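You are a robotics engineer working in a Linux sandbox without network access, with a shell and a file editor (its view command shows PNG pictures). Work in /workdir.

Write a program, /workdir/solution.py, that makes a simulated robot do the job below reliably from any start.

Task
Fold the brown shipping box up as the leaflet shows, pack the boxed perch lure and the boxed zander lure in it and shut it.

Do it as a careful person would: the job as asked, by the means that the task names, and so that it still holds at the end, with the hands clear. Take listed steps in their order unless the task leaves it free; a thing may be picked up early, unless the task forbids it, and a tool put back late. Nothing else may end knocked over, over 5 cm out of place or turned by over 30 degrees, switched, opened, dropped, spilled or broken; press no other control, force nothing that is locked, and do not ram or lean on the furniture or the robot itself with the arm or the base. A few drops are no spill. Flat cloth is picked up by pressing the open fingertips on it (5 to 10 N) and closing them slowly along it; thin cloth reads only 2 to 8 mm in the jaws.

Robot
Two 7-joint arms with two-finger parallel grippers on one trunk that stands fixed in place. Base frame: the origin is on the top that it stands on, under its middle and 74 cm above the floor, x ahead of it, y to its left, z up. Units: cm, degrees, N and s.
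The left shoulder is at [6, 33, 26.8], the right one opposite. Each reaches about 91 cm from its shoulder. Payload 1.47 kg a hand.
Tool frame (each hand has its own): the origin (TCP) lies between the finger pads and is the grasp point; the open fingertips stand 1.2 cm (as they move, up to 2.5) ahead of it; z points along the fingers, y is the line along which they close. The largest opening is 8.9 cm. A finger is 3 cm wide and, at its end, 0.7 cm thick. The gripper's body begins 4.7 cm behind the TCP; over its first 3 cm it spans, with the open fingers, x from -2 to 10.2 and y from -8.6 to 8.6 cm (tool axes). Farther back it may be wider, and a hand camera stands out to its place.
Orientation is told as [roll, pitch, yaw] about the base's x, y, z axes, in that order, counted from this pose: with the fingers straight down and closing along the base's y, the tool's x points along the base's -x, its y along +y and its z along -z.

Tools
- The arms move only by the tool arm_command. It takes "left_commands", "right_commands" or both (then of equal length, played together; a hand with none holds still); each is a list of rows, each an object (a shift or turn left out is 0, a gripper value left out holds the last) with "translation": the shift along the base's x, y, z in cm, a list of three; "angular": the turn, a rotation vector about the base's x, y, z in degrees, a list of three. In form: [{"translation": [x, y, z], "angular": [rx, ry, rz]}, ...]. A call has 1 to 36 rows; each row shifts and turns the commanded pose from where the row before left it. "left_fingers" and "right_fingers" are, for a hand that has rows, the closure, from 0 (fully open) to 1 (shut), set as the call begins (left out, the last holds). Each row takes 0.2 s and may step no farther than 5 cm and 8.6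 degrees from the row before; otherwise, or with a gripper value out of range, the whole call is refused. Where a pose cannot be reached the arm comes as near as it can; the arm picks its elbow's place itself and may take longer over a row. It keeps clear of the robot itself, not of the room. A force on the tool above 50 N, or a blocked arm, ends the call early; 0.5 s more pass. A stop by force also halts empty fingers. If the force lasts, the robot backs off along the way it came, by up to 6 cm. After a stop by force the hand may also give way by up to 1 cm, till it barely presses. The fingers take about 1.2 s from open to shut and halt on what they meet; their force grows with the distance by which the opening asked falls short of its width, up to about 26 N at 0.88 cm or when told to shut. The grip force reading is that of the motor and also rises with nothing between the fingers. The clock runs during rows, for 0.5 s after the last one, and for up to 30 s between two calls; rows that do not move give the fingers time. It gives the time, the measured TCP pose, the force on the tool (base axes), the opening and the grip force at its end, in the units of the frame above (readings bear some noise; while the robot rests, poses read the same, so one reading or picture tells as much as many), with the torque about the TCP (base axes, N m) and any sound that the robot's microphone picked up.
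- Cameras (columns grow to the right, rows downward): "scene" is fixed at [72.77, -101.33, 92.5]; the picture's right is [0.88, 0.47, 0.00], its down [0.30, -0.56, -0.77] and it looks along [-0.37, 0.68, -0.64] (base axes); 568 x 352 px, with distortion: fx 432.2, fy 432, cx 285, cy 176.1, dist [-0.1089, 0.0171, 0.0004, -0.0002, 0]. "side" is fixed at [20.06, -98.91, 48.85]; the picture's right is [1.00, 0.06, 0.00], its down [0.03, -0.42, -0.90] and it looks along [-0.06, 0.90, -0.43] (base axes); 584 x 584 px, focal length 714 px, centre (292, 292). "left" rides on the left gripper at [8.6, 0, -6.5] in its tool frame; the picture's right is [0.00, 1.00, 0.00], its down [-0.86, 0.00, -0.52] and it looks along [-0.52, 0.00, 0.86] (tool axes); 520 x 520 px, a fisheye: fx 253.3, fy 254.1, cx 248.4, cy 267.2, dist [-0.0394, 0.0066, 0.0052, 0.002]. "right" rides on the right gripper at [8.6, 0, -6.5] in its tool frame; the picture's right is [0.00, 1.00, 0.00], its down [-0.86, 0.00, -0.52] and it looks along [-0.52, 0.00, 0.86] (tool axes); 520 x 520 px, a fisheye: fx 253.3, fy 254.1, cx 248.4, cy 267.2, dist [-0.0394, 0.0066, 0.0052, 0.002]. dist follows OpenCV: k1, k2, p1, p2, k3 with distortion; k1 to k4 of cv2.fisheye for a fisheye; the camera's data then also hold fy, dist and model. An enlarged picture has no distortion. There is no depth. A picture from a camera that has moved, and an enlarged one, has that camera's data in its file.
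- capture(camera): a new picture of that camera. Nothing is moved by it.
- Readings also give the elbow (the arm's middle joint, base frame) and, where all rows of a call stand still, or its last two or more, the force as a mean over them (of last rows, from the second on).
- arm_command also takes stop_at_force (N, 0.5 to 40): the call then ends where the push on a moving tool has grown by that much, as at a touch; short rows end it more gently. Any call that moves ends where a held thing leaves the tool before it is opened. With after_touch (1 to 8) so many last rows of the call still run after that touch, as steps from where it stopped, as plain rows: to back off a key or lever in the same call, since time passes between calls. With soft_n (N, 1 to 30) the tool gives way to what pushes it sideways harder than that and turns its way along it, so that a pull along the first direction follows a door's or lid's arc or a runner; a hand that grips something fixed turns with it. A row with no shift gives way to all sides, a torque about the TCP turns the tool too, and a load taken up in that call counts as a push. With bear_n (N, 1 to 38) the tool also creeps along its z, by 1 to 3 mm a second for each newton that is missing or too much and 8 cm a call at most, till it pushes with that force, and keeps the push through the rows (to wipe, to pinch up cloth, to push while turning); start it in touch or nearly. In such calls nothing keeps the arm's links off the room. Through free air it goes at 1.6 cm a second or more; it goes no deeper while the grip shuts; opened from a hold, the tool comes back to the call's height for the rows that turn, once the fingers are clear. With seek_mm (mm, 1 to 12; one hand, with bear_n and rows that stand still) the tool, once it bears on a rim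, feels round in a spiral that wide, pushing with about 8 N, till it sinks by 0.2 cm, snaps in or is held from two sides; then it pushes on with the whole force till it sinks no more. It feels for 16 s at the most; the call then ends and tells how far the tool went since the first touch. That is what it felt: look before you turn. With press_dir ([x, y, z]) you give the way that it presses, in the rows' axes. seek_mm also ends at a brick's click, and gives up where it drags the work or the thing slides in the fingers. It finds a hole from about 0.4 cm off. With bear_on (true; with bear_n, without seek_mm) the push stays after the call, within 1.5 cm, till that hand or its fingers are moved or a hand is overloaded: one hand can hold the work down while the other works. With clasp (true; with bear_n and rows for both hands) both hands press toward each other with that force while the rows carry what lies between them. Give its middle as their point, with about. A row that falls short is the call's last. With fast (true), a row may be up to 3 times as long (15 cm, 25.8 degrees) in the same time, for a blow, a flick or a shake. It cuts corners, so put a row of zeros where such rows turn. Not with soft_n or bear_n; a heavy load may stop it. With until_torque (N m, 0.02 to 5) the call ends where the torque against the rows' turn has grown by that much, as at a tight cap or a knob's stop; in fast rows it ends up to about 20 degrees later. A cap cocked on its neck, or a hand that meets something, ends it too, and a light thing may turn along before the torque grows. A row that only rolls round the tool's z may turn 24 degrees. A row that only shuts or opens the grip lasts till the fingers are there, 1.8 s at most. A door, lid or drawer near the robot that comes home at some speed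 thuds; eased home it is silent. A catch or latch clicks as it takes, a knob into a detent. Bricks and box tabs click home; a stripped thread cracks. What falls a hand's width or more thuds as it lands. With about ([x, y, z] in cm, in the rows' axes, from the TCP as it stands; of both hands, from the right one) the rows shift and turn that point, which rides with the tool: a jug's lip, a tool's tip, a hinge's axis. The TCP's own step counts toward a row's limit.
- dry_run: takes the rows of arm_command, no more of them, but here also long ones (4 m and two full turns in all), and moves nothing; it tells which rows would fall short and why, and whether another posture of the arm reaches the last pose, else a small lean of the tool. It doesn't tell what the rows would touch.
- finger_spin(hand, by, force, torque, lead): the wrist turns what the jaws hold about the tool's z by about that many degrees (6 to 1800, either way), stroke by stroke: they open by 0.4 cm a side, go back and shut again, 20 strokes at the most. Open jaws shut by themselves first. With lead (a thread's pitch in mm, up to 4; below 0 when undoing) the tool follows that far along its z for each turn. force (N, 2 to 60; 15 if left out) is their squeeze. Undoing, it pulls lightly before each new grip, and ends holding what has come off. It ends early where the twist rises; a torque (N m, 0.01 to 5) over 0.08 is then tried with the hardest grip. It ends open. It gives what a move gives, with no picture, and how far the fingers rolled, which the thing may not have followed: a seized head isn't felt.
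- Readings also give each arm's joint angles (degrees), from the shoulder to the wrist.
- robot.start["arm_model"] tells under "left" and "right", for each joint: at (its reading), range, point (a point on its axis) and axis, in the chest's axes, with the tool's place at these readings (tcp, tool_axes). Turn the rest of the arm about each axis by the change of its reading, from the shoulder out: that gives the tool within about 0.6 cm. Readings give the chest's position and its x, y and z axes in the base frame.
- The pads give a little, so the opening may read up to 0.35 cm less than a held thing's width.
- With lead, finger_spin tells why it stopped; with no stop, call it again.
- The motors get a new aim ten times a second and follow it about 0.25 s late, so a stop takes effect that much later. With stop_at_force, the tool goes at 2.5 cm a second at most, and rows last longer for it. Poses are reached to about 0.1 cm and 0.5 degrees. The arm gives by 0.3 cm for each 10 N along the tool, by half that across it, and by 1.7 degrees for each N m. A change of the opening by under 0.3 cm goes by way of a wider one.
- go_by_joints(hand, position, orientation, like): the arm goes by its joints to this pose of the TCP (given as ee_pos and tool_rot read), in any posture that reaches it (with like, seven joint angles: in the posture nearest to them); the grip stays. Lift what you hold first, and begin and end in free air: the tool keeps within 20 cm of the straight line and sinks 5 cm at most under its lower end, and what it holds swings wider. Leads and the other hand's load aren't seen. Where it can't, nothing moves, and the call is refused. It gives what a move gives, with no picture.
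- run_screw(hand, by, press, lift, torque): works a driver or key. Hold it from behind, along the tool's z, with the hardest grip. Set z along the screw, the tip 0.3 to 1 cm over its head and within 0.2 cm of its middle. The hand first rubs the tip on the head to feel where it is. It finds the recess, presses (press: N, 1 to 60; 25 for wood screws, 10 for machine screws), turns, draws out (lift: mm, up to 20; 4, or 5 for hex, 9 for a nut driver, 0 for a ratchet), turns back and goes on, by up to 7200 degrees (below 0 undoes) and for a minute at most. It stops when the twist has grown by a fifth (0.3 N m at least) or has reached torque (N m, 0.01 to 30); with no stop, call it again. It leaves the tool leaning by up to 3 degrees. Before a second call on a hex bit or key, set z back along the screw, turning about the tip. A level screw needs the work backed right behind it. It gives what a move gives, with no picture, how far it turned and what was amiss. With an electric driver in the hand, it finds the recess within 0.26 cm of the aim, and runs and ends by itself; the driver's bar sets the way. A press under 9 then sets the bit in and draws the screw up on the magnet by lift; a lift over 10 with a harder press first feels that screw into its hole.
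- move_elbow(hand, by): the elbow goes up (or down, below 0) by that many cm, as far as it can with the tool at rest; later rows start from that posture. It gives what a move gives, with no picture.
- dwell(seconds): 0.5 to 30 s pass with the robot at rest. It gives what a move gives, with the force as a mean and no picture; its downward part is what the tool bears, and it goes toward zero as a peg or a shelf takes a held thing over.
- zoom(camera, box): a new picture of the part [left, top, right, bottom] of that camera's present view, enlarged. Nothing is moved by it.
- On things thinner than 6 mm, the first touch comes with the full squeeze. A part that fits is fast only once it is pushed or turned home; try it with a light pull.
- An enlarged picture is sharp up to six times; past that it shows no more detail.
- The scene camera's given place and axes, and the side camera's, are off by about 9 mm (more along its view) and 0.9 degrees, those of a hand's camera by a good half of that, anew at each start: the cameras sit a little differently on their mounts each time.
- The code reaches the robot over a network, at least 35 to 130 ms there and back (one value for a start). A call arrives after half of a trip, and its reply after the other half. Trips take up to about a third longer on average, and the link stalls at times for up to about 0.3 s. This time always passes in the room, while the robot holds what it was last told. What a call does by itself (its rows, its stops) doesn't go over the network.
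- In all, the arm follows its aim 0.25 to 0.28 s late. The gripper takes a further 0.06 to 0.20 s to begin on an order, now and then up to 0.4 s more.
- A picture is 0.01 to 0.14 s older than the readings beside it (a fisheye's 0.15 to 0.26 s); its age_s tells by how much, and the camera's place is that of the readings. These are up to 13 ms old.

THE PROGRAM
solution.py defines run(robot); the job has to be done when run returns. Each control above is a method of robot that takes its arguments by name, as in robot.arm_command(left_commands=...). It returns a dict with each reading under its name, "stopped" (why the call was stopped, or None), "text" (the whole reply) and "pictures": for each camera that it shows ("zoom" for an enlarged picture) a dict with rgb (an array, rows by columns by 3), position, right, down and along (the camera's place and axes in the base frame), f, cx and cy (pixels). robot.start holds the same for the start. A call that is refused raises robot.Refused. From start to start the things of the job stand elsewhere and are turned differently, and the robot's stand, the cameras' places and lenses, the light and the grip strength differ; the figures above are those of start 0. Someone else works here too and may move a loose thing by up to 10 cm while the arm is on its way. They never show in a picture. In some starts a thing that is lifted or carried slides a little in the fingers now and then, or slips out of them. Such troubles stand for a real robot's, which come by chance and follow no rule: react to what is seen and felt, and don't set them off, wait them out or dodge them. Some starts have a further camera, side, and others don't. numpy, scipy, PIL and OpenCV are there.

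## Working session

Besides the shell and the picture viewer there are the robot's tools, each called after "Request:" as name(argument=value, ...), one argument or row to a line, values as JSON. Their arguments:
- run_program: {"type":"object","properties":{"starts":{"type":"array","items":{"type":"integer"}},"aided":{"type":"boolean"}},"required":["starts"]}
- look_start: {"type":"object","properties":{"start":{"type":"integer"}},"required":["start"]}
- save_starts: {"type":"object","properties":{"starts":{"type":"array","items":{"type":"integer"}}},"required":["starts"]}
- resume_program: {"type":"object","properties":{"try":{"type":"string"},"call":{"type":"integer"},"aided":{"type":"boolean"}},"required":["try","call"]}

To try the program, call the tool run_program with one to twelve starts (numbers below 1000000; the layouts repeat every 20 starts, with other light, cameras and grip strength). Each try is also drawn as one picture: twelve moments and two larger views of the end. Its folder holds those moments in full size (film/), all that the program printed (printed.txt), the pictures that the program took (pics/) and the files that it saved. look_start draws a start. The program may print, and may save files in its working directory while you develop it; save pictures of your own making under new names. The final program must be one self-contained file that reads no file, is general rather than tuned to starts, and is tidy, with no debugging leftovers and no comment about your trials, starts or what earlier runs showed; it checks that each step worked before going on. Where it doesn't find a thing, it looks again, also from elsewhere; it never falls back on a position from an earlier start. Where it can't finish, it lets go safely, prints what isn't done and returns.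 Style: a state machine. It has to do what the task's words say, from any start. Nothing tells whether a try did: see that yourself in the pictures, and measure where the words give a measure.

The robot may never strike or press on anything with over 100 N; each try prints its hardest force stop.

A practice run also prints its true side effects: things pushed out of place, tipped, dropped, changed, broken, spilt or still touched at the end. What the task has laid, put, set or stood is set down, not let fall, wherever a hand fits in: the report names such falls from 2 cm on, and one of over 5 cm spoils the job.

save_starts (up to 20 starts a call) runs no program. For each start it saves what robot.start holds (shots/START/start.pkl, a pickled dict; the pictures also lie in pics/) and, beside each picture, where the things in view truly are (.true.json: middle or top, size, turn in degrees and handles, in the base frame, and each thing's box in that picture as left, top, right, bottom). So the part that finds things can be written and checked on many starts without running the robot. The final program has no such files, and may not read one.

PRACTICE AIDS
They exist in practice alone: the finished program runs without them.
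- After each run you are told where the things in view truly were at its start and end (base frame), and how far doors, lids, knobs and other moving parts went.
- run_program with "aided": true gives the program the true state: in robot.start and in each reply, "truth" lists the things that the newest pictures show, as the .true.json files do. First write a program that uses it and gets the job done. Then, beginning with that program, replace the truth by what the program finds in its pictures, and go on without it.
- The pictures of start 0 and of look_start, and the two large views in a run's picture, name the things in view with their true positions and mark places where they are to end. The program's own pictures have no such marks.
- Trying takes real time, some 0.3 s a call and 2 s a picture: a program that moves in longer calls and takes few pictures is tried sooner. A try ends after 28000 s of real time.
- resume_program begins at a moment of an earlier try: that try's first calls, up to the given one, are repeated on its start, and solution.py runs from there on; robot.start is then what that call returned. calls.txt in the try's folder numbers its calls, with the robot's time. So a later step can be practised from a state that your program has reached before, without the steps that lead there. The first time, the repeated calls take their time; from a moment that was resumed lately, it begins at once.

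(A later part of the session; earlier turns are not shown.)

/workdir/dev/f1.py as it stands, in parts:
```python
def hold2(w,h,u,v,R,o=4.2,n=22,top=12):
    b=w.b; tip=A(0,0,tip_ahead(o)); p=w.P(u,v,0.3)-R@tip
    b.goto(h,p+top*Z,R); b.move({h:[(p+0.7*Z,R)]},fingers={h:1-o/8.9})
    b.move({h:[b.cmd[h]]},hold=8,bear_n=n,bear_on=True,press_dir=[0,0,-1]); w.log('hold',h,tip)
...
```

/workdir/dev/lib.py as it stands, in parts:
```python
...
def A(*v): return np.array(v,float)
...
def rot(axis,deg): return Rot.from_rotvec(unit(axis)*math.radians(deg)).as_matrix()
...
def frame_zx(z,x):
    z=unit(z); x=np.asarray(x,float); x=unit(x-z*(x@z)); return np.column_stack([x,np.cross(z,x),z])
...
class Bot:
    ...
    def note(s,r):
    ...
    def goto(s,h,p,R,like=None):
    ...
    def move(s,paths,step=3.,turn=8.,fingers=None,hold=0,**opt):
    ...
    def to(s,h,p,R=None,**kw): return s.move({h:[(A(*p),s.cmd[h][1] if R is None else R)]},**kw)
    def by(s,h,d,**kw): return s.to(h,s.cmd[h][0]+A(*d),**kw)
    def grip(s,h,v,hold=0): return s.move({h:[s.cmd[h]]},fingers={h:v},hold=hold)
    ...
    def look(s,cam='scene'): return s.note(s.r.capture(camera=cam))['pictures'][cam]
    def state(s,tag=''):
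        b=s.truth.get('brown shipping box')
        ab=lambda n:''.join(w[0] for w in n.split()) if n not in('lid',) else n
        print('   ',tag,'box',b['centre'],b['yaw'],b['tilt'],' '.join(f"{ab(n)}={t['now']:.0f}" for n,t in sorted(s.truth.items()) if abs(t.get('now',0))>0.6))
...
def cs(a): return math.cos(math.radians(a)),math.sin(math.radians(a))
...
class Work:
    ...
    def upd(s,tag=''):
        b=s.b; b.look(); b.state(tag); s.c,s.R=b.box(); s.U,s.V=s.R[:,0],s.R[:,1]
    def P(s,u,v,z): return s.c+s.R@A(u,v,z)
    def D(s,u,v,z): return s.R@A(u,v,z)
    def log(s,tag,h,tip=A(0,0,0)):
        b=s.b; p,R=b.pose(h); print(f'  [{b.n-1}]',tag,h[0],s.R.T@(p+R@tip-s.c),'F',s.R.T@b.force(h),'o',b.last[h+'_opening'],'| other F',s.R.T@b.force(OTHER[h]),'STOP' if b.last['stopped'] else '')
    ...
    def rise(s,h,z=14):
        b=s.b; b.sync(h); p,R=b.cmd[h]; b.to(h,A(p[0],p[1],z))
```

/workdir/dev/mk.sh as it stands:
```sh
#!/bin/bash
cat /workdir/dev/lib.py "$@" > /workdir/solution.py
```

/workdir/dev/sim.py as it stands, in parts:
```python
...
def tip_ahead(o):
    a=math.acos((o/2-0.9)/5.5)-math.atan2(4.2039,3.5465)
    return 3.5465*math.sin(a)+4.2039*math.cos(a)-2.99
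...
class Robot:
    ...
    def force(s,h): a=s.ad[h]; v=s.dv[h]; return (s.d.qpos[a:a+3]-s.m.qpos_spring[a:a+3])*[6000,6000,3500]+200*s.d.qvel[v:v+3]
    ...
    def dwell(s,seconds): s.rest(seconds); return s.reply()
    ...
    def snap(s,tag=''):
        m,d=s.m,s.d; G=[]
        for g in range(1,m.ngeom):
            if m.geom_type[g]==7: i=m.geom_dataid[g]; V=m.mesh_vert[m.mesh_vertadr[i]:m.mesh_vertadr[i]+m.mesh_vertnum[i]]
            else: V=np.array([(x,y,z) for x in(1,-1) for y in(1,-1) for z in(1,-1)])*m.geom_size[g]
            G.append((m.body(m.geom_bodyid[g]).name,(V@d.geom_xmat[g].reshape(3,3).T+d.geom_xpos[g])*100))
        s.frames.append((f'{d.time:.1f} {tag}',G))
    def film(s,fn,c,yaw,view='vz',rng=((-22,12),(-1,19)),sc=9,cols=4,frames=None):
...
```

View /tmp/a.png

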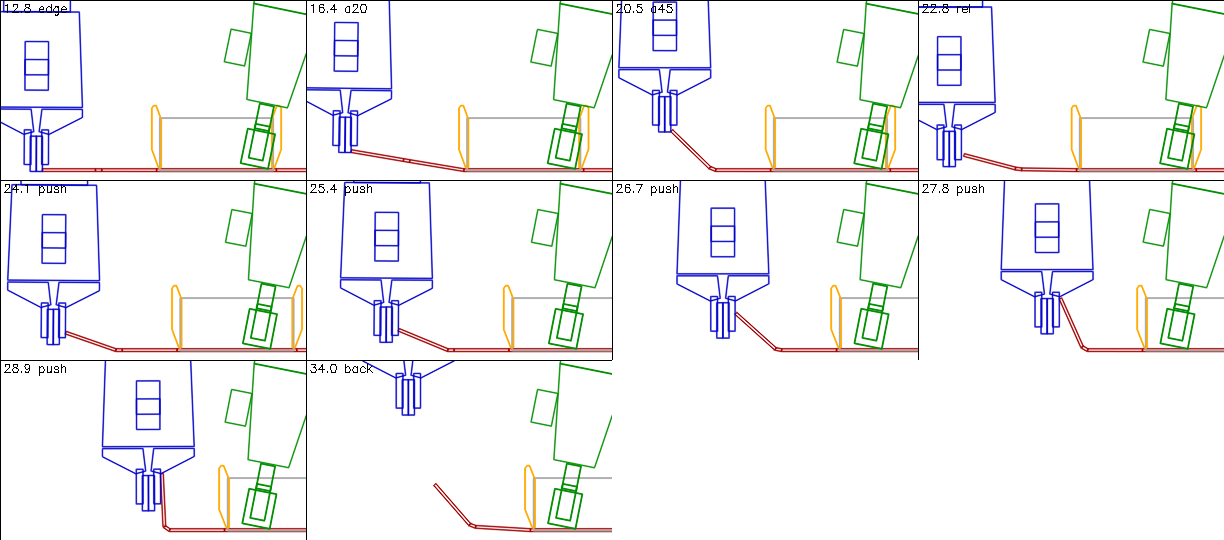

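```bash
cd /workdir; cat > dev/f2.py <<'E'
def lift(w,h,hinge,out,L,top,dwell=4,push=12,snap=lambda t:None):
    """edge lift of a flat panel; hinge point (u,v), out direction (u,v), panel length L"""
    b=w.b; O=w.D(*out,0); H=w.P(*hinge,0)
    R=frame_zx(-Z,O); tip=A(0,0,2.42)-1.55*R.T@O
    at=lambda r,z:(H+O*r+Z*z-R@tip,R)
    cur=lambda:((b.cmd[h][0]+R@tip-H)@O,(b.cmd[h][0]+R@tip)[2])
    def st(t): w.log(t,h,tip); b.look(); b.state(); snap(t)
    b.goto(h,*at(L+1.5,10)); b.move({h:[at(L+0.8,0.6)]},fingers={h:1},hold=2)
    b.move({h:[at(L+0.8,-0.3)]},step=0.1,stop_at_force=2); w.log('down',h,tip)
    b.move({h:[at(L-0.2,cur()[1]-0.03)]},step=0.2,hold=2); w.log('edge',h,tip)
    for i in range(4):
        f=b.force(h)@O
        if f>push: break
        b.by(h,-O*np.clip((push+2-f)/25,0.1,0.4),step=0.2,hold=2); w.log('edge',h,tip)
    r=cur()[0]; arc=lambda a,r:at(r*cs(a)[0],0.05+r*cs(a)[1])
    b.move({h:[arc(a,r) for a in np.arange(2,21,2)]+[arc(a,r+0.2*(a-20)/25) for a in np.arange(22.5,46,2.5)]},hold=1); st('a45')
    arc=lambda a,r=4.3:at(r*cs(a)[0]+0.15*cs(a)[1],0.15+r*cs(a)[1]-0.15*cs(a)[0])
    b.move({h:[at(3.2,4.6),at(1.5,4.6)]+[arc(a) for a in np.linspace(90,top,8)]},step=0.7)
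    b.note(b.r.dwell(seconds=dwell)); st('top')
    b.move({h:[arc(a) for a in np.linspace(top,80,6)]+[at(2.5,5),at(2.5,10)]},step=1.5)
    return at
def front(b,w,snap=lambda t:None,top=160):
    h='left'; g='right'
    hold2(w,g,0,4.2,rot(w.U,-12)@frame_zx(-Z,w.V))
    at=lift(w,h,(0,-13.1),(0,-1),6.3,top,push=8,snap=snap)
    def st(t): w.log(t,h); b.look(); b.state(); snap(t)
    ap=lambda d,z:at(d-6.45,z)
    b.move({h:[ap(8.5,8),ap(7.4,1),ap(7.4,0.15),ap(6.3,0.15)]},step=0.8,hold=1); st('apex')
    b.move({h:[ap(6.3*cs(a)[0],0.15+6.0*cs(a)[1]) for a in np.arange(3,40,3)]}); st('a39')
    b.move({h:[ap(3.5,4.3),ap(1.5,4.3),ap(0.1,4.3)]},step=0.6); b.note(b.r.dwell(seconds=3)); st('a90')
    b.move({h:[ap(5.5,4),ap(5.5,12)]},step=2); st('back')
def roll(b,w,snap=lambda t:None,lean=35,o=5):
    h='left'
    def st(t): w.log(t,h); b.look(); b.state(); snap(t)
    def at(v,z,a,o=o):
        R=rot(w.U,a)@frame_zx(-Z,w.U); tip=A(0,0,tip_ahead(o))+R.T@rot(w.U,a)@(-w.V)*o/2
        return w.P(0,v-6.65,z)-R@tip,R
    b.goto(h,*at(-7,10,lean)); b.move({h:[at(-5,5.5,lean)]},fingers={h:1-o/8.9},hold=3); 
    b.move({h:[at(-4.2,4.4,lean)]},step=1); st('on')
    b.move({h:[at(-2,4.8,lean-4),at(-0.15,4.8,lean-10)]},step=0.6); st('up')
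    b.move({h:[at(-0.15,4.5,10)]},step=0.6,turn=3); st('rot')
    b.move({h:[at(-0.15,3.0,0)]},step=0.6,turn=3); st('down')
    for oo in(3.5,2.0,0.6):
        b.move({h:[at(-0.15,2.6,0,max(oo,1.0))]},fingers={h:1-oo/8.9},step=0.4,hold=3); st('pinch')
    b.move({h:[at(-0.15,2.6,0,1)]},fingers={h:1-3/8.9},hold=3); b.by(h,8*Z); st('free')
E
cat > dev/t2.py <<'E'
import sys,time; sys.path.insert(0,'/workdir/dev')
import sim
for f in('lib','f1','f2'): exec(open(f'/workdir/dev/{f}.py').read())
ang={f'{n} side':(70,74) for n in('left','right')}; ang.update({f'{n} {m} ear':(83,75) for n in('left','right') for m in('front','back')})
r=sim.Robot(angles=ang); t=time.time()
b=Bot(r); w=Work(b); front(b,w,r.snap); roll(b,w,r.snap)
print(r.d.time,time.time()-t,r.maxf)
r.film('/tmp/a.png',(33,5),90,'vz',((-21,10),(-1,19)),10,4)
E
python3 dev/t2.py
```

```text
     box [33.0, 5.0, 0.15] 90.0 0 lbe=83 lfe=83 ls=70 rbe=83 rfe=83 rs=70
  [4] hold r [-0.   4.2  0.6] F [-0.18 -0.63 22.09] o 4.2 | other F [ 0.04 -0.36 -0.3 ] 
  [7] down l [  0.   -20.2    0.01] F [ 0.31 -0.54  2.2 ] o -0.0 | other F [ 0.58 -0.72 22.78] STOP
  [8] edge l [  0.   -19.35   0.01] F [ 0.53 -8.94  3.48] o -0.0 | other F [-0.   -0.21 22.26] 
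  [9] a45 l [  0.   -17.58   4.46] F [ 0.16 -1.15  0.68] o -0.0 | other F [-0.47  7.35 21.74] 
     box [32.83, 5.0, 0.15] 90.0 0 iw=22 lbe=83 lfe=83 ls=70 rbe=83 rfe=83 rs=70 wt=22
  [12] top l [  0.   -14.49   5.9 ] F [ -0.25 -11.92  48.55] o -0.0 | other F [-0.26  7.44 22.37] 
     box [32.83, 5.0, 0.15] 90.0 0 iw=80 lbe=83 lfe=83 ls=70 rbe=83 rfe=83 rs=70
  [15] apex l [ -0.   -15.54   2.7 ] F [ 0.63 -7.57 49.35] o -0.0 | other F [ 0.1   6.46 22.41] STOP
     box [32.83, 5.0, 0.15] 90.0 0 fw=2 iw=15 lbe=83 lfe=83 ls=70 rbe=83 rfe=83 rs=70 wt=-17
  [17] a39 l [ -0.   -15.53   2.7 ] F [ -0.43 -10.02  49.56] o -0.0 | other F [-0.29  6.62 22.25] STOP
     box [32.83, 5.0, 0.15] 90.0 0 fw=2 iw=15 lbe=83 lfe=83 ls=70 rbe=83 rfe=83 rs=70 wt=-17
  [20] a90 l [ 0.   -8.13  5.31] F [ 0.34 -0.32  0.03] o -0.0 | other F [-0.05  5.54 21.69] 
     box [32.81, 5.0, 0.15] 90.0 0 fw=1 iw=30 lbe=83 lfe=83 ls=70 rbe=83 rfe=83 rs=70 wt=-9
  [22] back l [  0.   -13.53  13.01] F [ 0.53 -0.14 -0.01] o -0.0 | other F [ 0.56  4.21 22.46] 
     box [32.81, 5.0, 0.15] 90.0 0 fw=1 iw=30 lbe=83 lfe=83 ls=70 rbe=83 rfe=83 rs=70 wt=-9
  [26] on l [ -0.   -10.11   7.7 ] F [-0.04 -0.12 -0.47] o 5.0 | other F [ 0.21  4.93 21.88] 
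     box [32.82, 5.0, 0.15] 90.0 0 fw=1 iw=30 lbe=83 lfe=83 ls=70 rbe=83 rfe=83 rs=70 wt=-9
  [28] up l [-0.   -5.49  7.92] F [ 0.37 -0.66  0.43] o 5.0 | other F [ 0.37  3.63 22.15] 
     box [32.82, 5.0, 0.15] 90.0 0 fw=1 iw=30 lbe=83 lfe=83 ls=70 rbe=83 rfe=83 rs=70 wt=-9
  [30] rot l [-0.   -4.73  7.17] F [-0.42  0.08  0.25] o 5.0 | other F [-0.17  3.54 22.21] 
     box [32.82, 5.0, 0.15] 90.0 0 fw=1 iw=30 lbe=83 lfe=83 ls=70 rbe=83 rfe=83 rs=70 wt=-9
  [32] down l [-0.   -4.3   5.27] F [-0.02 -0.43 -0.11] o 5.0 | other F [-0.51  2.65 21.77] 
     box [32.82, 5.0, 0.15] 90.0 0 fw=1 iw=30 lbe=83 lfe=83 ls=70 rbe=83 rfe=83 rs=70 wt=-9
  [34] pinch l [-0.   -5.05  5.04] F [-0.19 -0.32  0.07] o 3.5 | other F [-0.19  3.65 22.55] 
     box [32.82, 5.0, 0.15] 90.0 0 fw=1 iw=30 lbe=83 lfe=83 ls=70 rbe=83 rfe=83 rs=70 wt=-9
  [36] pinch l [-0.   -5.8   5.11] F [-0.22  0.   -0.35] o 2.0 | other F [-0.03  1.75 21.19] 
     box [32.82, 5.0, 0.15] 90.0 0 fw=1 iw=31 lbe=83 lfe=83 ls=70 rbe=83 rfe=83 rs=70 wt=-9
  [38] pinch l [-0.  -6.3  5.1] F [-0.4   0.19 -0.28] o 0.6 | other F [ 0.48  3.41 22.64] 
     box [32.82, 5.0, 0.15] 90.0 0 fw=1 iw=31 lbe=83 lfe=83 ls=70 rbe=83 rfe=83 rs=70 wt=-8
  [41] free l [-0.  -6.3 13.1] F [ 1.02  0.15 -0.13] o 3.0 | other F [ 0.08  3.09 21.99] 
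     box [32.82, 5.0, 0.15] 90.0 0 fw=1 iw=31 lbe=83 lfe=83 ls=70 rbe=83 rfe=83 rs=70 wt=-8
52.33000000001799 16.015794277191162 51.1114755043573
```

View /tmp/a.png

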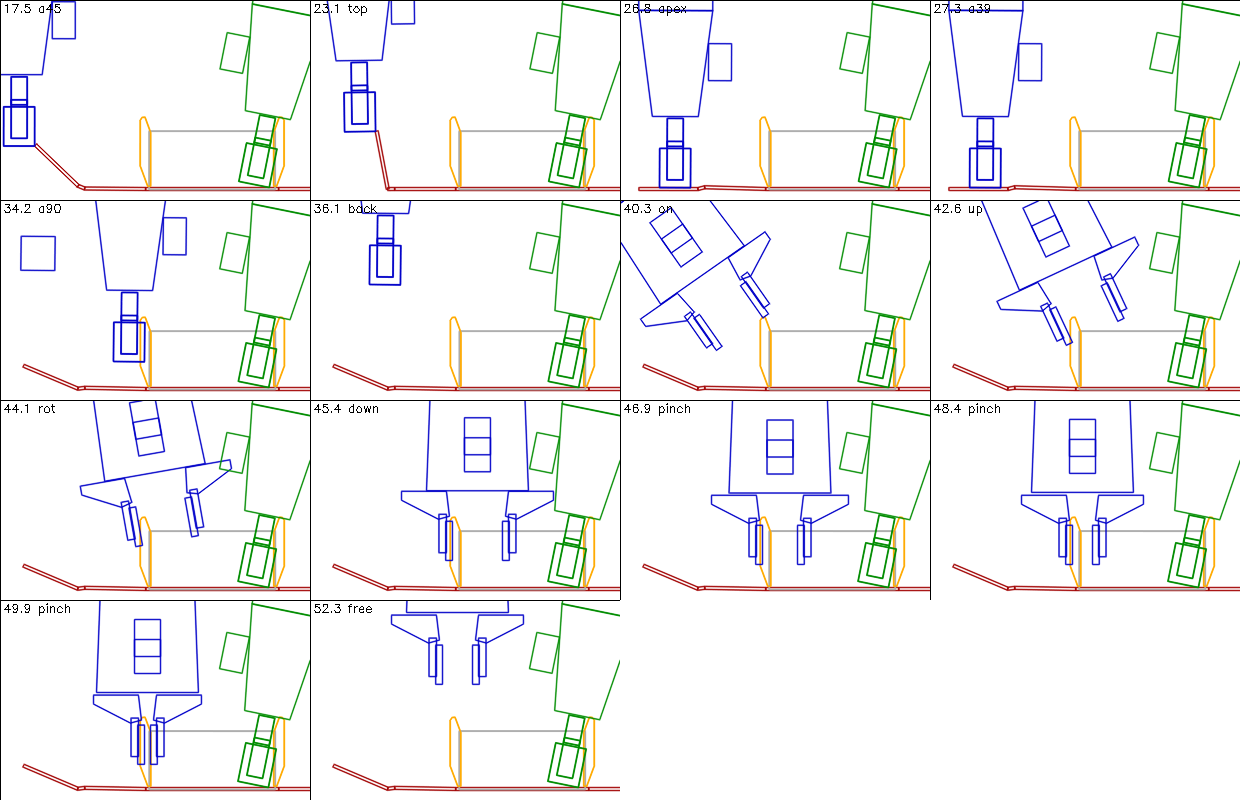

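```bash
cd /workdir; python3 - <<'E'
s=open('dev/f2.py').read()
a=s.index("    b.move({h:[arc(a,r) for a in np.arange(2,21,2)]+"); e=s.index("    b.note(b.r.dwell(seconds=dwell))")
s=s[:a]+'''    b.move({h:[arc(a,r) for a in np.arange(2,21,2)]+[arc(a,r+0.2*(a-20)/25) for a in np.arange(22.5,46,2.5)]},hold=6); st('a45')
    e=r+0.3
    b.move({h:[at(e-0.7,4.6),at(e+0.6,3.5),at(e+0.6,0.5),at(e*cs(15)[0]-0.2,0.5)]},step=0.8,hold=1); st('rel')
    b.move({h:[at((e-0.2)*cs(a)[0],0.5+(e-0.2)*(cs(a)[1]-cs(15)[1])) for a in np.arange(18,52,3)]}); st('a51')
    arc=lambda a,r=4.3:at(r*cs(a)[0]+0.15*cs(a)[1],0.15+r*cs(a)[1]-0.15*cs(a)[0])
    b.move({h:[at(2.8,3.9),at(1.5,4.2)]+[arc(a) for a in np.linspace(90,top,8)]},step=0.7)
'''+s[e:]
s=s.replace("hold2(w,g,0,4.2,","hold2(w,g,-0.5,3.5,").replace("w.P(0,v-6.65,z)","w.P(5,v-6.65,z)")
open('dev/f2.py','w').write(s)
E
python3 dev/t2.py
```

```text
     box [33.0, 5.0, 0.15] 90.0 0 lbe=83 lfe=83 ls=70 rbe=83 rfe=83 rs=70
  [4] hold r [-0.5  3.5  0.6] F [-0.18 -0.63 22.09] o 4.2 | other F [ 0.04 -0.36 -0.3 ] 
  [7] down l [  0.   -20.2    0.01] F [ 0.31 -0.54  2.2 ] o -0.0 | other F [ 0.58 -0.72 22.78] STOP
  [8] edge l [  0.   -19.35   0.01] F [ 0.53 -8.95  3.48] o -0.0 | other F [-0.   -0.22 22.26] 
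  [9] a45 l [  0.   -17.58   4.46] F [ 0.31 -1.14  0.65] o -0.0 | other F [-0.6   6.79 21.74] 
     box [32.84, 5.0, 0.15] 90.0 0 iw=22 lbe=83 lfe=83 ls=70 rbe=83 rfe=83 rs=70 wt=22
  [11] rel l [  0.   -19.08   0.44] F [ 0.53 -0.63  0.25] o -0.0 | other F [-0.1   7.23 22.27] 
     box [32.84, 5.0, 0.15] 90.0 0 fw=1 iw=6 lbe=83 lfe=83 ls=70 rbe=83 rfe=83 rs=70 wt=6
  [13] a51 l [ -0.   -17.04   3.68] F [ 0.79 -2.    1.08] o -0.0 | other F [-0.26  6.11 21.56] 
     box [32.84, 5.0, 0.15] 90.0 0 iw=27 lbe=83 lfe=83 ls=70 rbe=83 rfe=83 rs=70 wt=25
  [16] top l [-0.   -9.13  1.76] F [-0.23 -1.29  1.62] o -0.0 | other F [ 0.12  5.11 22.4 ] 
     box [32.85, 5.0, 0.15] 90.0 0 iw=77 lbe=83 lfe=84 ls=70 rbe=83 rfe=84 rs=70 wt=91
  [19] apex l [  0.   -14.63   2.58] F [-0.3  -8.25  2.91] o -0.0 | other F [ 0.27  3.37 22.47] 
     box [32.85, 5.0, 0.15] 90.0 0 iw=44 lbe=83 lfe=82 ls=70 rbe=83 rfe=82 rs=70 wt=61
  [21] a39 l [ -0.   -13.14   6.31] F [ 0.09 -2.36  0.53] o -0.0 | other F [-0.48  3.8  22.11] 
     box [32.85, 5.0, 0.15] 90.0 0 fw=36 iw=44 lbe=83 lfe=82 ls=70 rbe=83 rfe=82 rs=70 wt=55
  [24] a90 l [-0.   -8.35  6.71] F [-0.14 -3.01  0.96] o -0.0 | other F [-0.37  3.04 22.43] 
     box [32.85, 5.0, 0.15] 90.0 0 fw=89 iw=34 lbe=83 lfe=108 ls=72 rbe=83 rfe=108 rs=72 wt=36
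  [26] back l [ -0.   -13.7   14.36] F [-0.04 -0.12 -0.47] o -0.0 | other F [ 0.16  3.77 21.88] 
     box [32.85, 5.0, 0.15] 90.0 0 fw=46 iw=34 lbe=83 lfe=82 ls=72 rbe=83 rfe=82 rs=72 wt=38
  [30] on l [  5.   -10.12   7.83] F [-0.42 -0.74  4.92] o 5.03 | other F [-0.21  2.52 22.21] 
     box [32.86, 5.0, 0.15] 90.0 0 fw=48 iw=47 lbe=83 lfe=86 ls=73 rbe=83 rfe=86 rs=73 wt=57
  [32] up l [ 5.   -5.55  8.  ] F [-0.03 -3.95  2.72] o 5.07 | other F [-0.55  1.66 21.77] 
     box [32.86, 5.0, 0.15] 90.0 0 fw=87 iw=44 lbe=83 lfe=124 ls=81 rbe=83 rfe=124 rs=81 wt=47
  [34] rot l [ 5.   -4.78  7.86] F [-0.25 -2.92 24.27] o 5.03 | other F [-0.22  2.73 22.55] 
     box [32.86, 5.0, 0.15] 90.0 0 fw=90 iw=48 lbe=83 lfe=133 ls=91 rbe=83 rfe=133 rs=91 wt=51
  [36] down l [ 5.   -4.65  7.89] F [-0.26 -4.31 48.86] o 5.05 | other F [-0.06  0.96 21.19] STOP
     box [32.86, 5.0, 0.15] 90.0 0 fw=91 iw=53 lbe=83 lfe=132 ls=92 rbe=83 rfe=132 rs=92 wt=47
  [38] pinch l [ 5.   -4.6   7.93] F [-0.44 -1.18 51.59] o 4.69 | other F [ 0.45  2.74 22.64] STOP
     box [32.86, 5.0, 0.15] 90.0 0 fw=91 iw=64 lbe=83 lfe=131 ls=91 rbe=83 rfe=131 rs=91 wt=37
  [40] pinch l [ 5.   -4.64  7.94] F [-0.18 -3.89 53.04] o 4.6 | other F [ 0.67  2.32 22.08] STOP
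     box [32.86, 5.0, 0.15] 90.0 0 fw=91 iw=70 lbe=83 lfe=130 ls=92 rbe=83 rfe=130 rs=92 wt=32
  [42] pinch l [ 5.   -4.67  7.94] F [-0.4  -4.87 53.7 ] o 4.54 | other F [-0.3   1.76 22.07] STOP
     box [32.86, 5.0, 0.15] 90.0 0 fw=91 iw=74 lbe=83 lfe=129 ls=92 rbe=83 rfe=129 rs=92 wt=29
  [45] free l [ 5.   -4.71  7.95] F [ 0.39 -5.34 51.11] o 4.45 | other F [-0.42  2.59 21.99] STOP
     box [32.86, 5.0, 0.15] 90.0 0 fw=91 iw=79 lbe=83 lfe=127 ls=92 rbe=83 rfe=127 rs=92 wt=24
61.44000000002912 20.438695907592773 55.98352722379604
```

View /tmp/a.png

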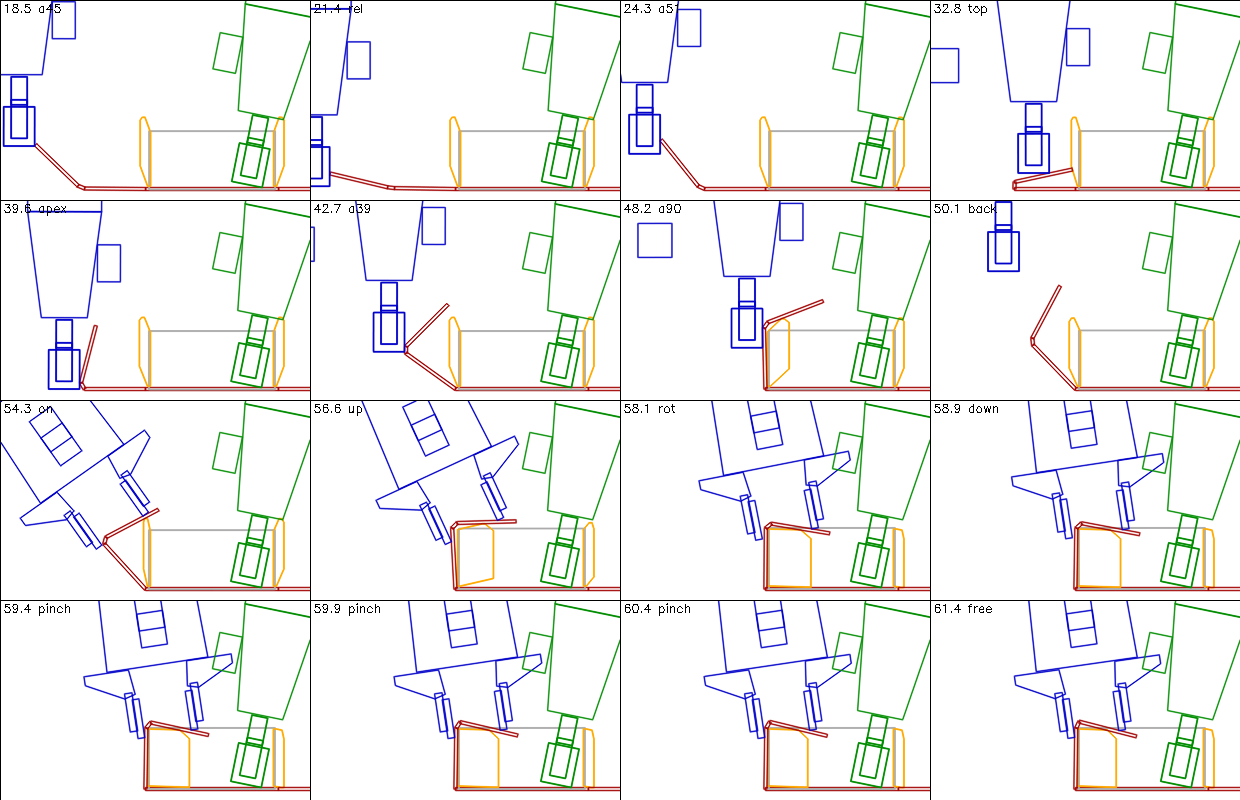

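```bash
cd /workdir
cat >> dev/f2.py <<'E'
def ear(w,h,su,sv,top=154,dwell=4,snap=lambda t:None,o=3.0,z=1.6):
    b=w.b; R=frame_zx(-Z,-w.V); ta=tip_ahead(o)
    at=lambda u,v,z=z:(w.P(su*(u+o/2),sv*(v+1.55),z+ta),R)
    def st(t): w.log(t,h); b.look(); b.state(); snap(t)
    b.move({h:[at(15.3,9.6,8)]},fingers={h:1-o/8.9},step=3); b.move({h:[at(15.3,9.6)]},step=2)
    b.move({h:[at(11,9.3),at(8.2,8.8),at(7.0,7.6),at(7.0,6.2),at(6.55,4.5)]},step=1.0); st('e1')
    vc=6.3-(o-0.45)/math.tan(math.radians(180-top))
    vc=1.6; oo=0.15+(6.3-vc)*math.tan(math.radians(180-top))+0.15/cs(180-top)[0]
    b.move({h:[at(6.55,vc)]},step=1.0)
    b.move({h:[at(6.55+(o-oo)/2,vc)]},fingers={h:1-oo/8.9})
    b.note(b.r.dwell(seconds=dwell)); st('ear')
    b.move({h:[at(6.55,vc)]},fingers={h:1-o/8.9})
    b.move({h:[at(6.55,5.5),at(6.55,7.3),at(6.55,7.3,8)]},step=1.2); st('rel')
def stage1(b,w,snap=lambda t:None):
    hand={1:'left',-1:'right'}
    def holder(sg):
        out=sg*w.U; hold2(w,hand[-sg],-sg*5,0,rot(np.cross(Z,out),-10)@frame_zx(-Z,-out))
    holder(1); lift(w,'left',(9.4,0),(1,0),6.1,158); w.rise('right',12); w.upd('side')
    holder(-1); lift(w,'right',(-9.4,0),(-1,0),6.1,158); w.upd('side')
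    b.goto('right',w.P(-14,5,13),frame_zx(-Z,-w.V))
    ear(w,'right',-1,1,snap=snap); ear(w,'right',-1,-1,snap=snap); b.to('right',w.P(-14,0,14)); w.rise('left',12); b.to('left',w.P(14,0,14)); w.upd('ears')
    holder(1); b.goto('left',w.P(14,5,13),frame_zx(-Z,-w.V)); ear(w,'left',1,1); ear(w,'left',1,-1); b.to('left',w.P(12,-16,14)); w.rise('right',14); w.upd('ears')
E
cat > dev/t1.py <<'E'
import sys,time; sys.path.insert(0,'/workdir/dev')
import sim
for f in('lib','f1','f2'): exec(open(f'/workdir/dev/{f}.py').read())
r=sim.Robot(); t=time.time()
b=Bot(r); w=Work(b); stage1(b,w,r.snap)
r.film('/tmp/b.png',(33,5),90,'uv',((-20,5),(-14,14)),9,6); r.frames=[]
front(b,w,r.snap,150); roll(b,w,r.snap)
print(r.d.time,time.time()-t,r.maxf)
r.film('/tmp/a.png',(33,5),90,'vz',((-16,10),(-1,14)),10,5,r.frames[5:])
E
python3 dev/t1.py | grep -v -e down -e edge | cut -c1-110
```

```text
     box [33.0, 5.0, 0.15] 90.0 0 
  [4] hold r [-5.    0.    0.55] F [ 0.87  0.37 22.09] o 4.2 | other F [ 0.04 -0.36 -0.3 ] 
  [10] a45 l [13.69 -0.    4.28] F [2.41 0.17 2.39] o -0.0 | other F [-2.22  0.21 21.9 ] 
     box [33.0, 4.9, 0.15] 90.0 0 rs=45
  [12] rel l [15.28 -0.    0.49] F [10.44 -0.41  2.79] o -0.0 | other F [-2.48  0.54 22.37] 
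     box [33.0, 4.9, 0.15] 90.0 0 rs=13
  [14] a51 l [13.14  0.    3.52] F [1.98 0.51 1.02] o -0.0 | other F [-2.52 -0.51 22.68] 
     box [33.0, 4.9, 0.15] 90.0 0 rs=52
  [17] top l [5.53 0.   2.09] F [2.97 0.07 8.85] o -0.0 | other F [-3.24  0.52 22.25] 
     box [33.0, 4.86, 0.15] 90.0 0 rbe=-90 rfe=-90 rs=155
    side box [33.0, 4.87, 0.15] 90.0 0 rbe=-40 rfe=-40 rs=88
  [24] hold l [5.   0.   0.55] F [-1.2  -0.13 21.24] o 4.2 | other F [-0.32  0.04  0.43] 
  [30] a45 r [-13.67   0.     4.25] F [-3.02  0.08  1.88] o -0.0 | other F [ 2.58  0.1  22.25] 
     box [33.0, 4.99, 0.15] 90.0 0 ls=45 rbe=-40 rfe=-40 rs=88
  [32] rel r [-15.25  -0.     0.5 ] F [-11.88  -0.66   2.01] o -0.0 | other F [ 2.8  -0.42 21.89] 
     box [33.0, 4.99, 0.15] 90.0 0 ls=13 rbe=-40 rfe=-40 rs=88
  [34] a51 r [-13.12   0.     3.5 ] F [-1.91  0.52  1.33] o -0.0 | other F [ 2.59 -0.31 22.07] 
     box [33.0, 4.99, 0.15] 90.0 0 ls=52 rbe=-40 rfe=-40 rs=88
  [37] top r [-5.52  0.    2.1 ] F [-3.29 -0.54  8.93] o -0.0 | other F [ 3.09  0.28 21.8 ] 
     box [33.0, 5.02, 0.15] 90.0 0 lbe=-90 lfe=-90 ls=155 rbe=-40 rfe=-40 rs=88
    side box [33.0, 5.02, 0.15] 90.0 0 lbe=-40 lfe=-40 ls=88 rbe=-40 rfe=-40 rs=88
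  [44] e1 r [-8.26  6.14  4.51] F [-13.09   5.51  15.67] o 2.79 | other F [ 3.61 -3.46 24.11] 
     box [34.17, 6.93, 0.15] 91.7 0 lfe=-45 ls=133 rbe=-40 rfe=-40 rs=87
  [48] ear r [-8.31  3.16  4.26] F [-3.52  0.95  6.79] o 2.55 | other F [ 4.44 -2.94 21.53] 
     box [34.22, 7.0, 0.15] 91.8 0 lbe=-27 lfe=-46 ls=132 rbe=-40 rfe=-40 rs=87
  [51] rel r [-8.05  8.85 10.48] F [-0.11 -0.16 -0.19] o 3.0 | other F [-0.68  6.28 22.02] 
     box [33.43, 6.97, 0.15] 86.4 0 lbe=-8 lfe=-49 ls=86 rbe=-40 rfe=-40 rs=87
  [55] e1 r [-8.05 -6.07  4.09] F [ 0.22 -1.    0.21] o 3.0 | other F [-3.12  6.76 22.26] 
     box [31.94, 7.43, 0.15] 74.9 0 lbe=-8 lfe=76 ls=74 rbe=-40 rfe=-40 rs=87
  [59] ear r [-8.25 -3.25  4.11] F [-0.22 -6.28  1.39] o 2.64 | other F [-0.58  5.64 21.85] 
     box [31.71, 7.55, 0.15] 72.9 0 lbe=-8 lfe=116 ls=71 rbe=-40 rfe=-40 rs=87
  [62] rel r [-8.05 -8.85 10.48] F [0.38 0.24 0.29] o 3.0 | other F [ 0.06  5.14 21.56] 
     box [31.71, 7.55, 0.15] 72.8 0 lbe=-8 lfe=64 ls=76 rbe=-40 rfe=-40 rs=87
    ears box [31.74, 7.55, 0.15] 72.8 0 lbe=-8 lfe=64 ls=76 rbe=-40 rfe=-40 rs=87
  [70] hold r [-5.    0.    0.55] F [ 1.82  0.36 21.86] o 4.2 | other F [0.35 0.73 0.43] 
  [74] e1 l [8.23 6.09 4.44] F [11.37  1.6  13.54] o 2.82 | other F [-3.52 -2.65 22.26] 
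     box [32.61, 4.37, 0.2] 67.1 0 bw=-1 fw=1 lbe=-8 lfe=64 ls=77 lid=1 rbe=2 rfe=-40 rs=130
  [78] ear l [8.28 3.15 4.16] F [1.79 0.01 1.85] o 2.58 | other F [-2.76 -1.4  22.61] 
     box [32.63, 4.33, 0.15] 67.1 0 fw=1 lbe=-8 lfe=64 ls=77 rfe=-40 rs=127
  [81] rel l [ 8.05  8.85 10.48] F [-0.22  0.23  0.54] o 3.0 | other F [-3.95  3.75 22.06] 
     box [32.29, 4.31, 0.15] 69.6 0 lbe=-8 lfe=64 ls=77 rbe=-7 rfe=-40 rs=87
  [85] e1 l [ 8.08 -6.07  4.1 ] F [ 1.77 -1.05  0.53] o 2.97 | other F [-2.47  3.19 21.61] 
     box [32.29, 4.31, 0.15] 69.6 0 lbe=-8 lfe=64 ls=77 rbe=-7 rfe=-42 rs=118
  [89] ear l [ 8.26 -3.15  4.1 ] F [ 1.02 -0.5   0.22] o 2.59 | other F [-2.88  2.16 21.31] 
     box [32.29, 4.31, 0.15] 69.6 0 lbe=-8 lfe=64 ls=77 rbe=-7 rfe=-42 rs=114
  [92] rel l [ 8.05 -8.85 10.48] F [ 0.2  -0.09 -0.5 ] o 3.0 | other F [-2.32  0.69 21.24] 
     box [32.32, 4.29, 0.15] 69.4 0 lbe=-8 lfe=64 ls=77 rbe=-7 rfe=-41 rs=86
    ears box [32.33, 4.3, 0.15] 69.4 0 lbe=-8 lfe=64 ls=77 rbe=-7 rfe=-41 rs=86
  [99] hold r [-0.5  3.5  0.6] F [-0.8  -0.65 22.02] o 4.2 | other F [ 0.08 -0.25 -0.41] 
  [104] a45 l [  0.   -17.58   4.46] F [-0.58 -1.6   0.48] o -0.0 | other F [-0.49  7.37 22.24] 
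     box [32.18, 4.35, 0.15] 69.4 0 iw=22 lbe=-8 lfe=64 ls=77 rbe=-7 rfe=-41 rs=86 wt=22
  [106] rel l [ -0.   -19.08   0.44] F [ 0.3  -0.63  0.49] o -0.0 | other F [-0.33  6.02 22.13] 
     box [32.18, 4.35, 0.15] 69.4 0 fw=1 iw=6 lbe=-8 lfe=64 ls=77 rbe=-7 rfe=-41 rs=86 wt=6
  [108] a51 l [ -0.   -17.04   3.68] F [ 0.52 -1.73  0.79] o -0.0 | other F [ 0.33  6.   22.22] 
     box [32.19, 4.35, 0.15] 69.4 0 iw=27 lbe=-8 lfe=64 ls=77 rbe=-7 rfe=-41 rs=86 wt=25
  [111] top l [ 0.   -9.49  2.42] F [ 0.42 -1.8   1.25] o -0.0 | other F [-0.09  4.41 22.06] 
     box [32.19, 4.35, 0.15] 69.4 0 fw=2 iw=72 lbe=-8 lfe=83 ls=79 rbe=-7 rfe=-41 rs=86 wt=85
  [114] apex l [  0.   -14.63   2.55] F [-0.1  -8.3   1.82] o -0.0 | other F [ 0.16  3.61 22.22] 
     box [32.19, 4.35, 0.15] 69.4 0 iw=41 lbe=-8 lfe=64 ls=79 rbe=-7 rfe=-41 rs=86 wt=61
  [116] a39 l [ -0.   -13.13   6.29] F [ 0.33 -2.06  0.13] o -0.0 | other F [ 0.23  4.06 22.19] 
     box [32.19, 4.35, 0.15] 69.4 0 fw=36 iw=41 lbe=-8 lfe=67 ls=75 rbe=-7 rfe=-41 rs=86 wt=54
  [119] a90 l [-0.   -8.35  6.71] F [-0.83 -3.26  2.08] o -0.0 | other F [ 0.27  2.75 22.37] 
     box [32.19, 4.35, 0.15] 69.4 0 fw=89 iw=34 lbe=-8 lfe=105 ls=76 rbe=-7 rfe=-58 rs=85 wt=38
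  [121] back l [ -0.   -13.7   14.36] F [0.11 0.67 0.74] o -0.0 | other F [-0.22  3.15 21.73] 
     box [32.19, 4.35, 0.15] 69.4 0 fw=46 iw=34 lbe=-8 lfe=74 ls=76 rbe=-7 rfe=-48 rs=85 wt=38
  [125] on l [  5.   -10.11   7.77] F [ 0.26 -0.53  3.2 ] o 5.02 | other F [ 0.35  3.36 22.51] 
     box [32.2, 4.35, 0.15] 69.4 0 fw=47 iw=49 lbe=-8 lfe=80 ls=79 rbe=-7 rfe=-48 rs=85 wt=57
  [127] up l [ 5.   -5.55  7.96] F [-0.17 -3.57  2.42] o 5.04 | other F [-0.08  2.41 21.92] 
     box [32.2, 4.35, 0.15] 69.4 0 fw=87 iw=42 lbe=-8 lfe=91 ls=84 rbe=-7 rfe=-57 rs=85 wt=49
  [129] rot l [ 5.   -4.77  7.24] F [-0.51 -2.51  2.5 ] o 5.03 | other F [-0.35  1.86 22.99] 
     box [32.2, 4.35, 0.15] 69.4 0 fw=87 iw=51 lbe=-8 lfe=90 ls=87 rbe=-7 rfe=-57 rs=85 wt=59
     box [32.2, 4.35, 0.15] 69.4 0 fw=88 iw=61 lbe=-8 lfe=90 ls=89 rbe=-7 rfe=-57 rs=85 wt=71
  [133] pinch l [ 5.   -5.05  5.1 ] F [-0.13  0.32  1.54] o 3.53 | other F [ 0.03  1.81 22.17] 
     box [32.2, 4.35, 0.15] 69.4 0 fw=88 iw=70 lbe=-8 lfe=89 ls=90 rbe=-7 rfe=-62 rs=85 wt=78
  [135] pinch l [ 5.   -5.76  5.11] F [0.16 2.16 0.68] o 2.04 | other F [ 0.07  2.25 21.84] 
     box [32.2, 4.35, 0.15] 69.4 0 fw=89 iw=85 lbe=-8 lfe=89 ls=90 rbe=-7 rfe=-62 rs=85 wt=80
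  TEXT 137 heard: click
  [137] pinch l [ 5.   -6.21  5.08] F [-0.24  5.24 -0.63] o 0.99 | other F [-0.21  1.86 21.99] 
     box [32.19, 4.35, 0.15] 69.5 0 fw=89 iw=92 lbe=-8 lfe=89 ls=90 rbe=-7 rfe=-62 rs=85 wt=88
  [140] free l [ 5.  -6.3 13.1] F [ 0.06  0.42 -0.04] o 3.0 | other F [-0.37  1.35 22.32] 
     box [32.19, 4.35, 0.15] 69.5 0 fw=89 iw=90 lbe=-8 lfe=89 ls=90 rbe=-7 rfe=-62 rs=85 wt=87
217.27000000030932 69.45988059043884 39.53064734919119
```

View /tmp/a.png

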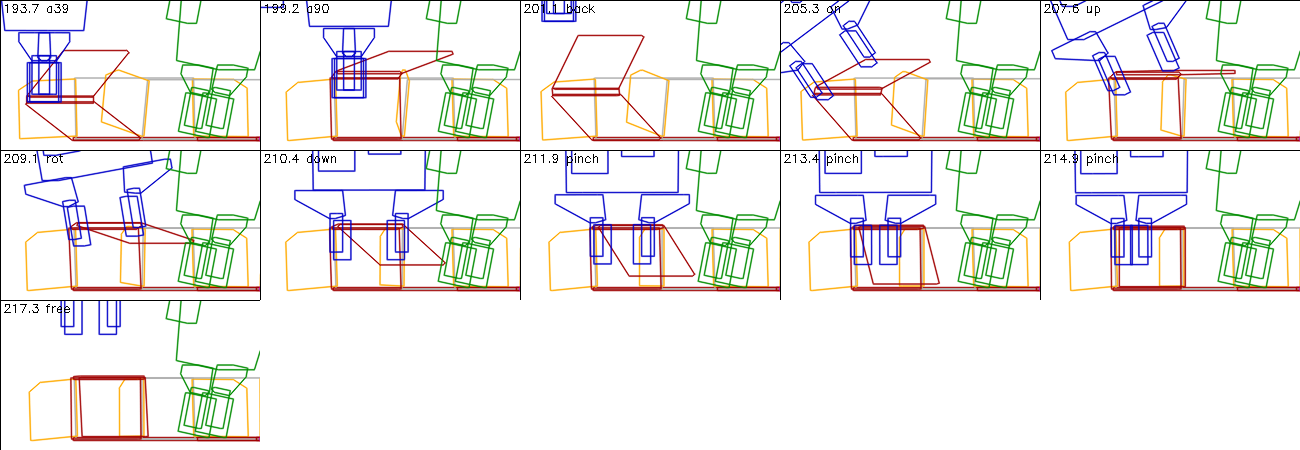

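```bash
cd /workdir; python3 - <<'E'
s=open('dev/f2.py').read()
a=s.index("def ear("); e=s.index("def stage1")
s=s[:a]+'''def ear(w,h,su,sv,top=154,dwell=4,snap=lambda t:None,lean=22,z=0.7):
    b=w.b; R=rot(w.U,-sv*lean)@frame_zx(-Z,su*w.U); tip=A(0,0,2.42)+R.T@rot(w.U,-sv*lean)@(-sv*w.V)*0.68
    at=lambda u,v,z=z:(w.P(su*u,sv*v,z+1.36*cs(lean)[1])-R@tip,R)
    def st(t): w.log(t,h); b.look(); b.state(); snap(t)
    end=lambda a,r=4.3:at(9.4-r*cs(a)[1]+0.15*cs(a)[0]-1.55,6.3+r*cs(a)[0]+0.15*cs(a)[1])
    b.move({h:[at(16.5,9.5,8.5)]},step=3); b.move({h:[at(16.5,9.5)]},step=2.5)
    b.move({h:[at(12,10.2),at(10,10.4),at(8.2,9.9),at(6.8,8.6),end(90)]},step=1.0); st('e1')
    b.move({h:[end(a) for a in np.linspace(100,top,6)]},step=1.0)
    b.note(b.r.dwell(seconds=dwell)); st('ear')
    b.move({h:[end(a) for a in np.linspace(top,80,6)]+[at(4.5,8.5,8.5)]},step=1.4); st('rel')
'''+s[e:]
s=s.replace("b.goto('right',w.P(-14,5,13),frame_zx(-Z,-w.V))","").replace(" b.goto('left',w.P(14,5,13),frame_zx(-Z,-w.V));"," b.grip('left',1);")
open('dev/f2.py','w').write(s)
E
cat > dev/t3.py <<'E'
import sys,time; sys.path.insert(0,'/workdir/dev')
import sim
for f in('lib','f1','f2'): exec(open(f'/workdir/dev/{f}.py').read())
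ang={f'{n} side':(90,83) for n in('left','right')}; ang.update({f'{n} {m} ear':(-36,-28) for n in('left','right') for m in('front','back')})
r=sim.Robot(angles=ang); t=time.time()
b=Bot(r); w=Work(b); hold2(w,'right',-5,0,rot(w.V,-10)@frame_zx(-Z,-w.U)); b.grip('left',1)
ear(w,'left',1,1,snap=r.snap); ear(w,'left',1,-1,snap=r.snap)
print(r.d.time,time.time()-t,r.maxf)
E
python3 dev/t3.py
```

```text
     box [33.0, 5.0, 0.15] 90.0 0 lbe=-36 lfe=-36 ls=90 rbe=-36 rfe=-36 rs=90
  [4] hold r [-5.    0.    0.55] F [ 0.87  0.37 22.09] o 4.2 | other F [ 0.04 -0.36 -0.3 ] 
  [8] e1 l [3.56 8.   3.2 ] F [0.96 0.16 0.12] o -0.0 | other F [ 0.77  0.47 22.26] 
     box [33.0, 5.0, 0.15] 90.0 0 lbe=-36 lfe=-36 ls=90 rbe=94 rfe=-36 rs=91
  [11] ear l [5.82 4.05 3.21] F [-0.25 -0.06  0.65] o -0.0 | other F [ 0.69  0.85 22.27] 
     box [33.0, 5.0, 0.15] 90.0 0 lbe=-36 lfe=-36 ls=90 rbe=154 rfe=-36 rs=91
  [13] rel l [ 4.5  10.04 11.  ] F [ 0.8  -0.02  0.08] o -0.0 | other F [ 0.46  0.22 21.56] 
     box [33.0, 5.0, 0.15] 90.0 0 lbe=-36 lfe=-36 ls=90 rbe=86 rfe=-36 rs=90
  [17] e1 l [ 3.56 -8.    3.2 ] F [ 0.01 -0.81  0.32] o -0.0 | other F [ 0.19  0.5  22.25] 
     box [33.0, 5.0, 0.15] 90.0 0 lbe=-36 lfe=-36 ls=90 rbe=86 rfe=94 rs=91
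  [20] ear l [ 5.82 -4.05  3.21] F [-0.44 -0.88  0.39] o -0.0 | other F [ 0.38  0.59 21.69] 
     box [33.0, 5.0, 0.15] 90.0 0 lbe=-36 lfe=-36 ls=90 rbe=86 rfe=154 rs=91
  [22] rel l [  4.5  -10.04  11.  ] F [ 0.53 -0.14 -0.01] o -0.0 | other F [ 0.96 -0.4  22.46] 
     box [33.0, 5.0, 0.15] 90.0 0 lbe=-36 lfe=-36 ls=90 rbe=86 rfe=86 rs=90
39.10000000000182 9.477116107940674 22.02453132131184
```

```bash
cd /workdir; cat > dev/e10.py <<'E'
def run(robot):
    b=Bot(robot); w=Work(b); stage1(b,w); front(b,w,top=150); roll(b,w)
E
dev/mk.sh dev/f1.py dev/f2.py dev/e10.py
```

```text
(no output)
```

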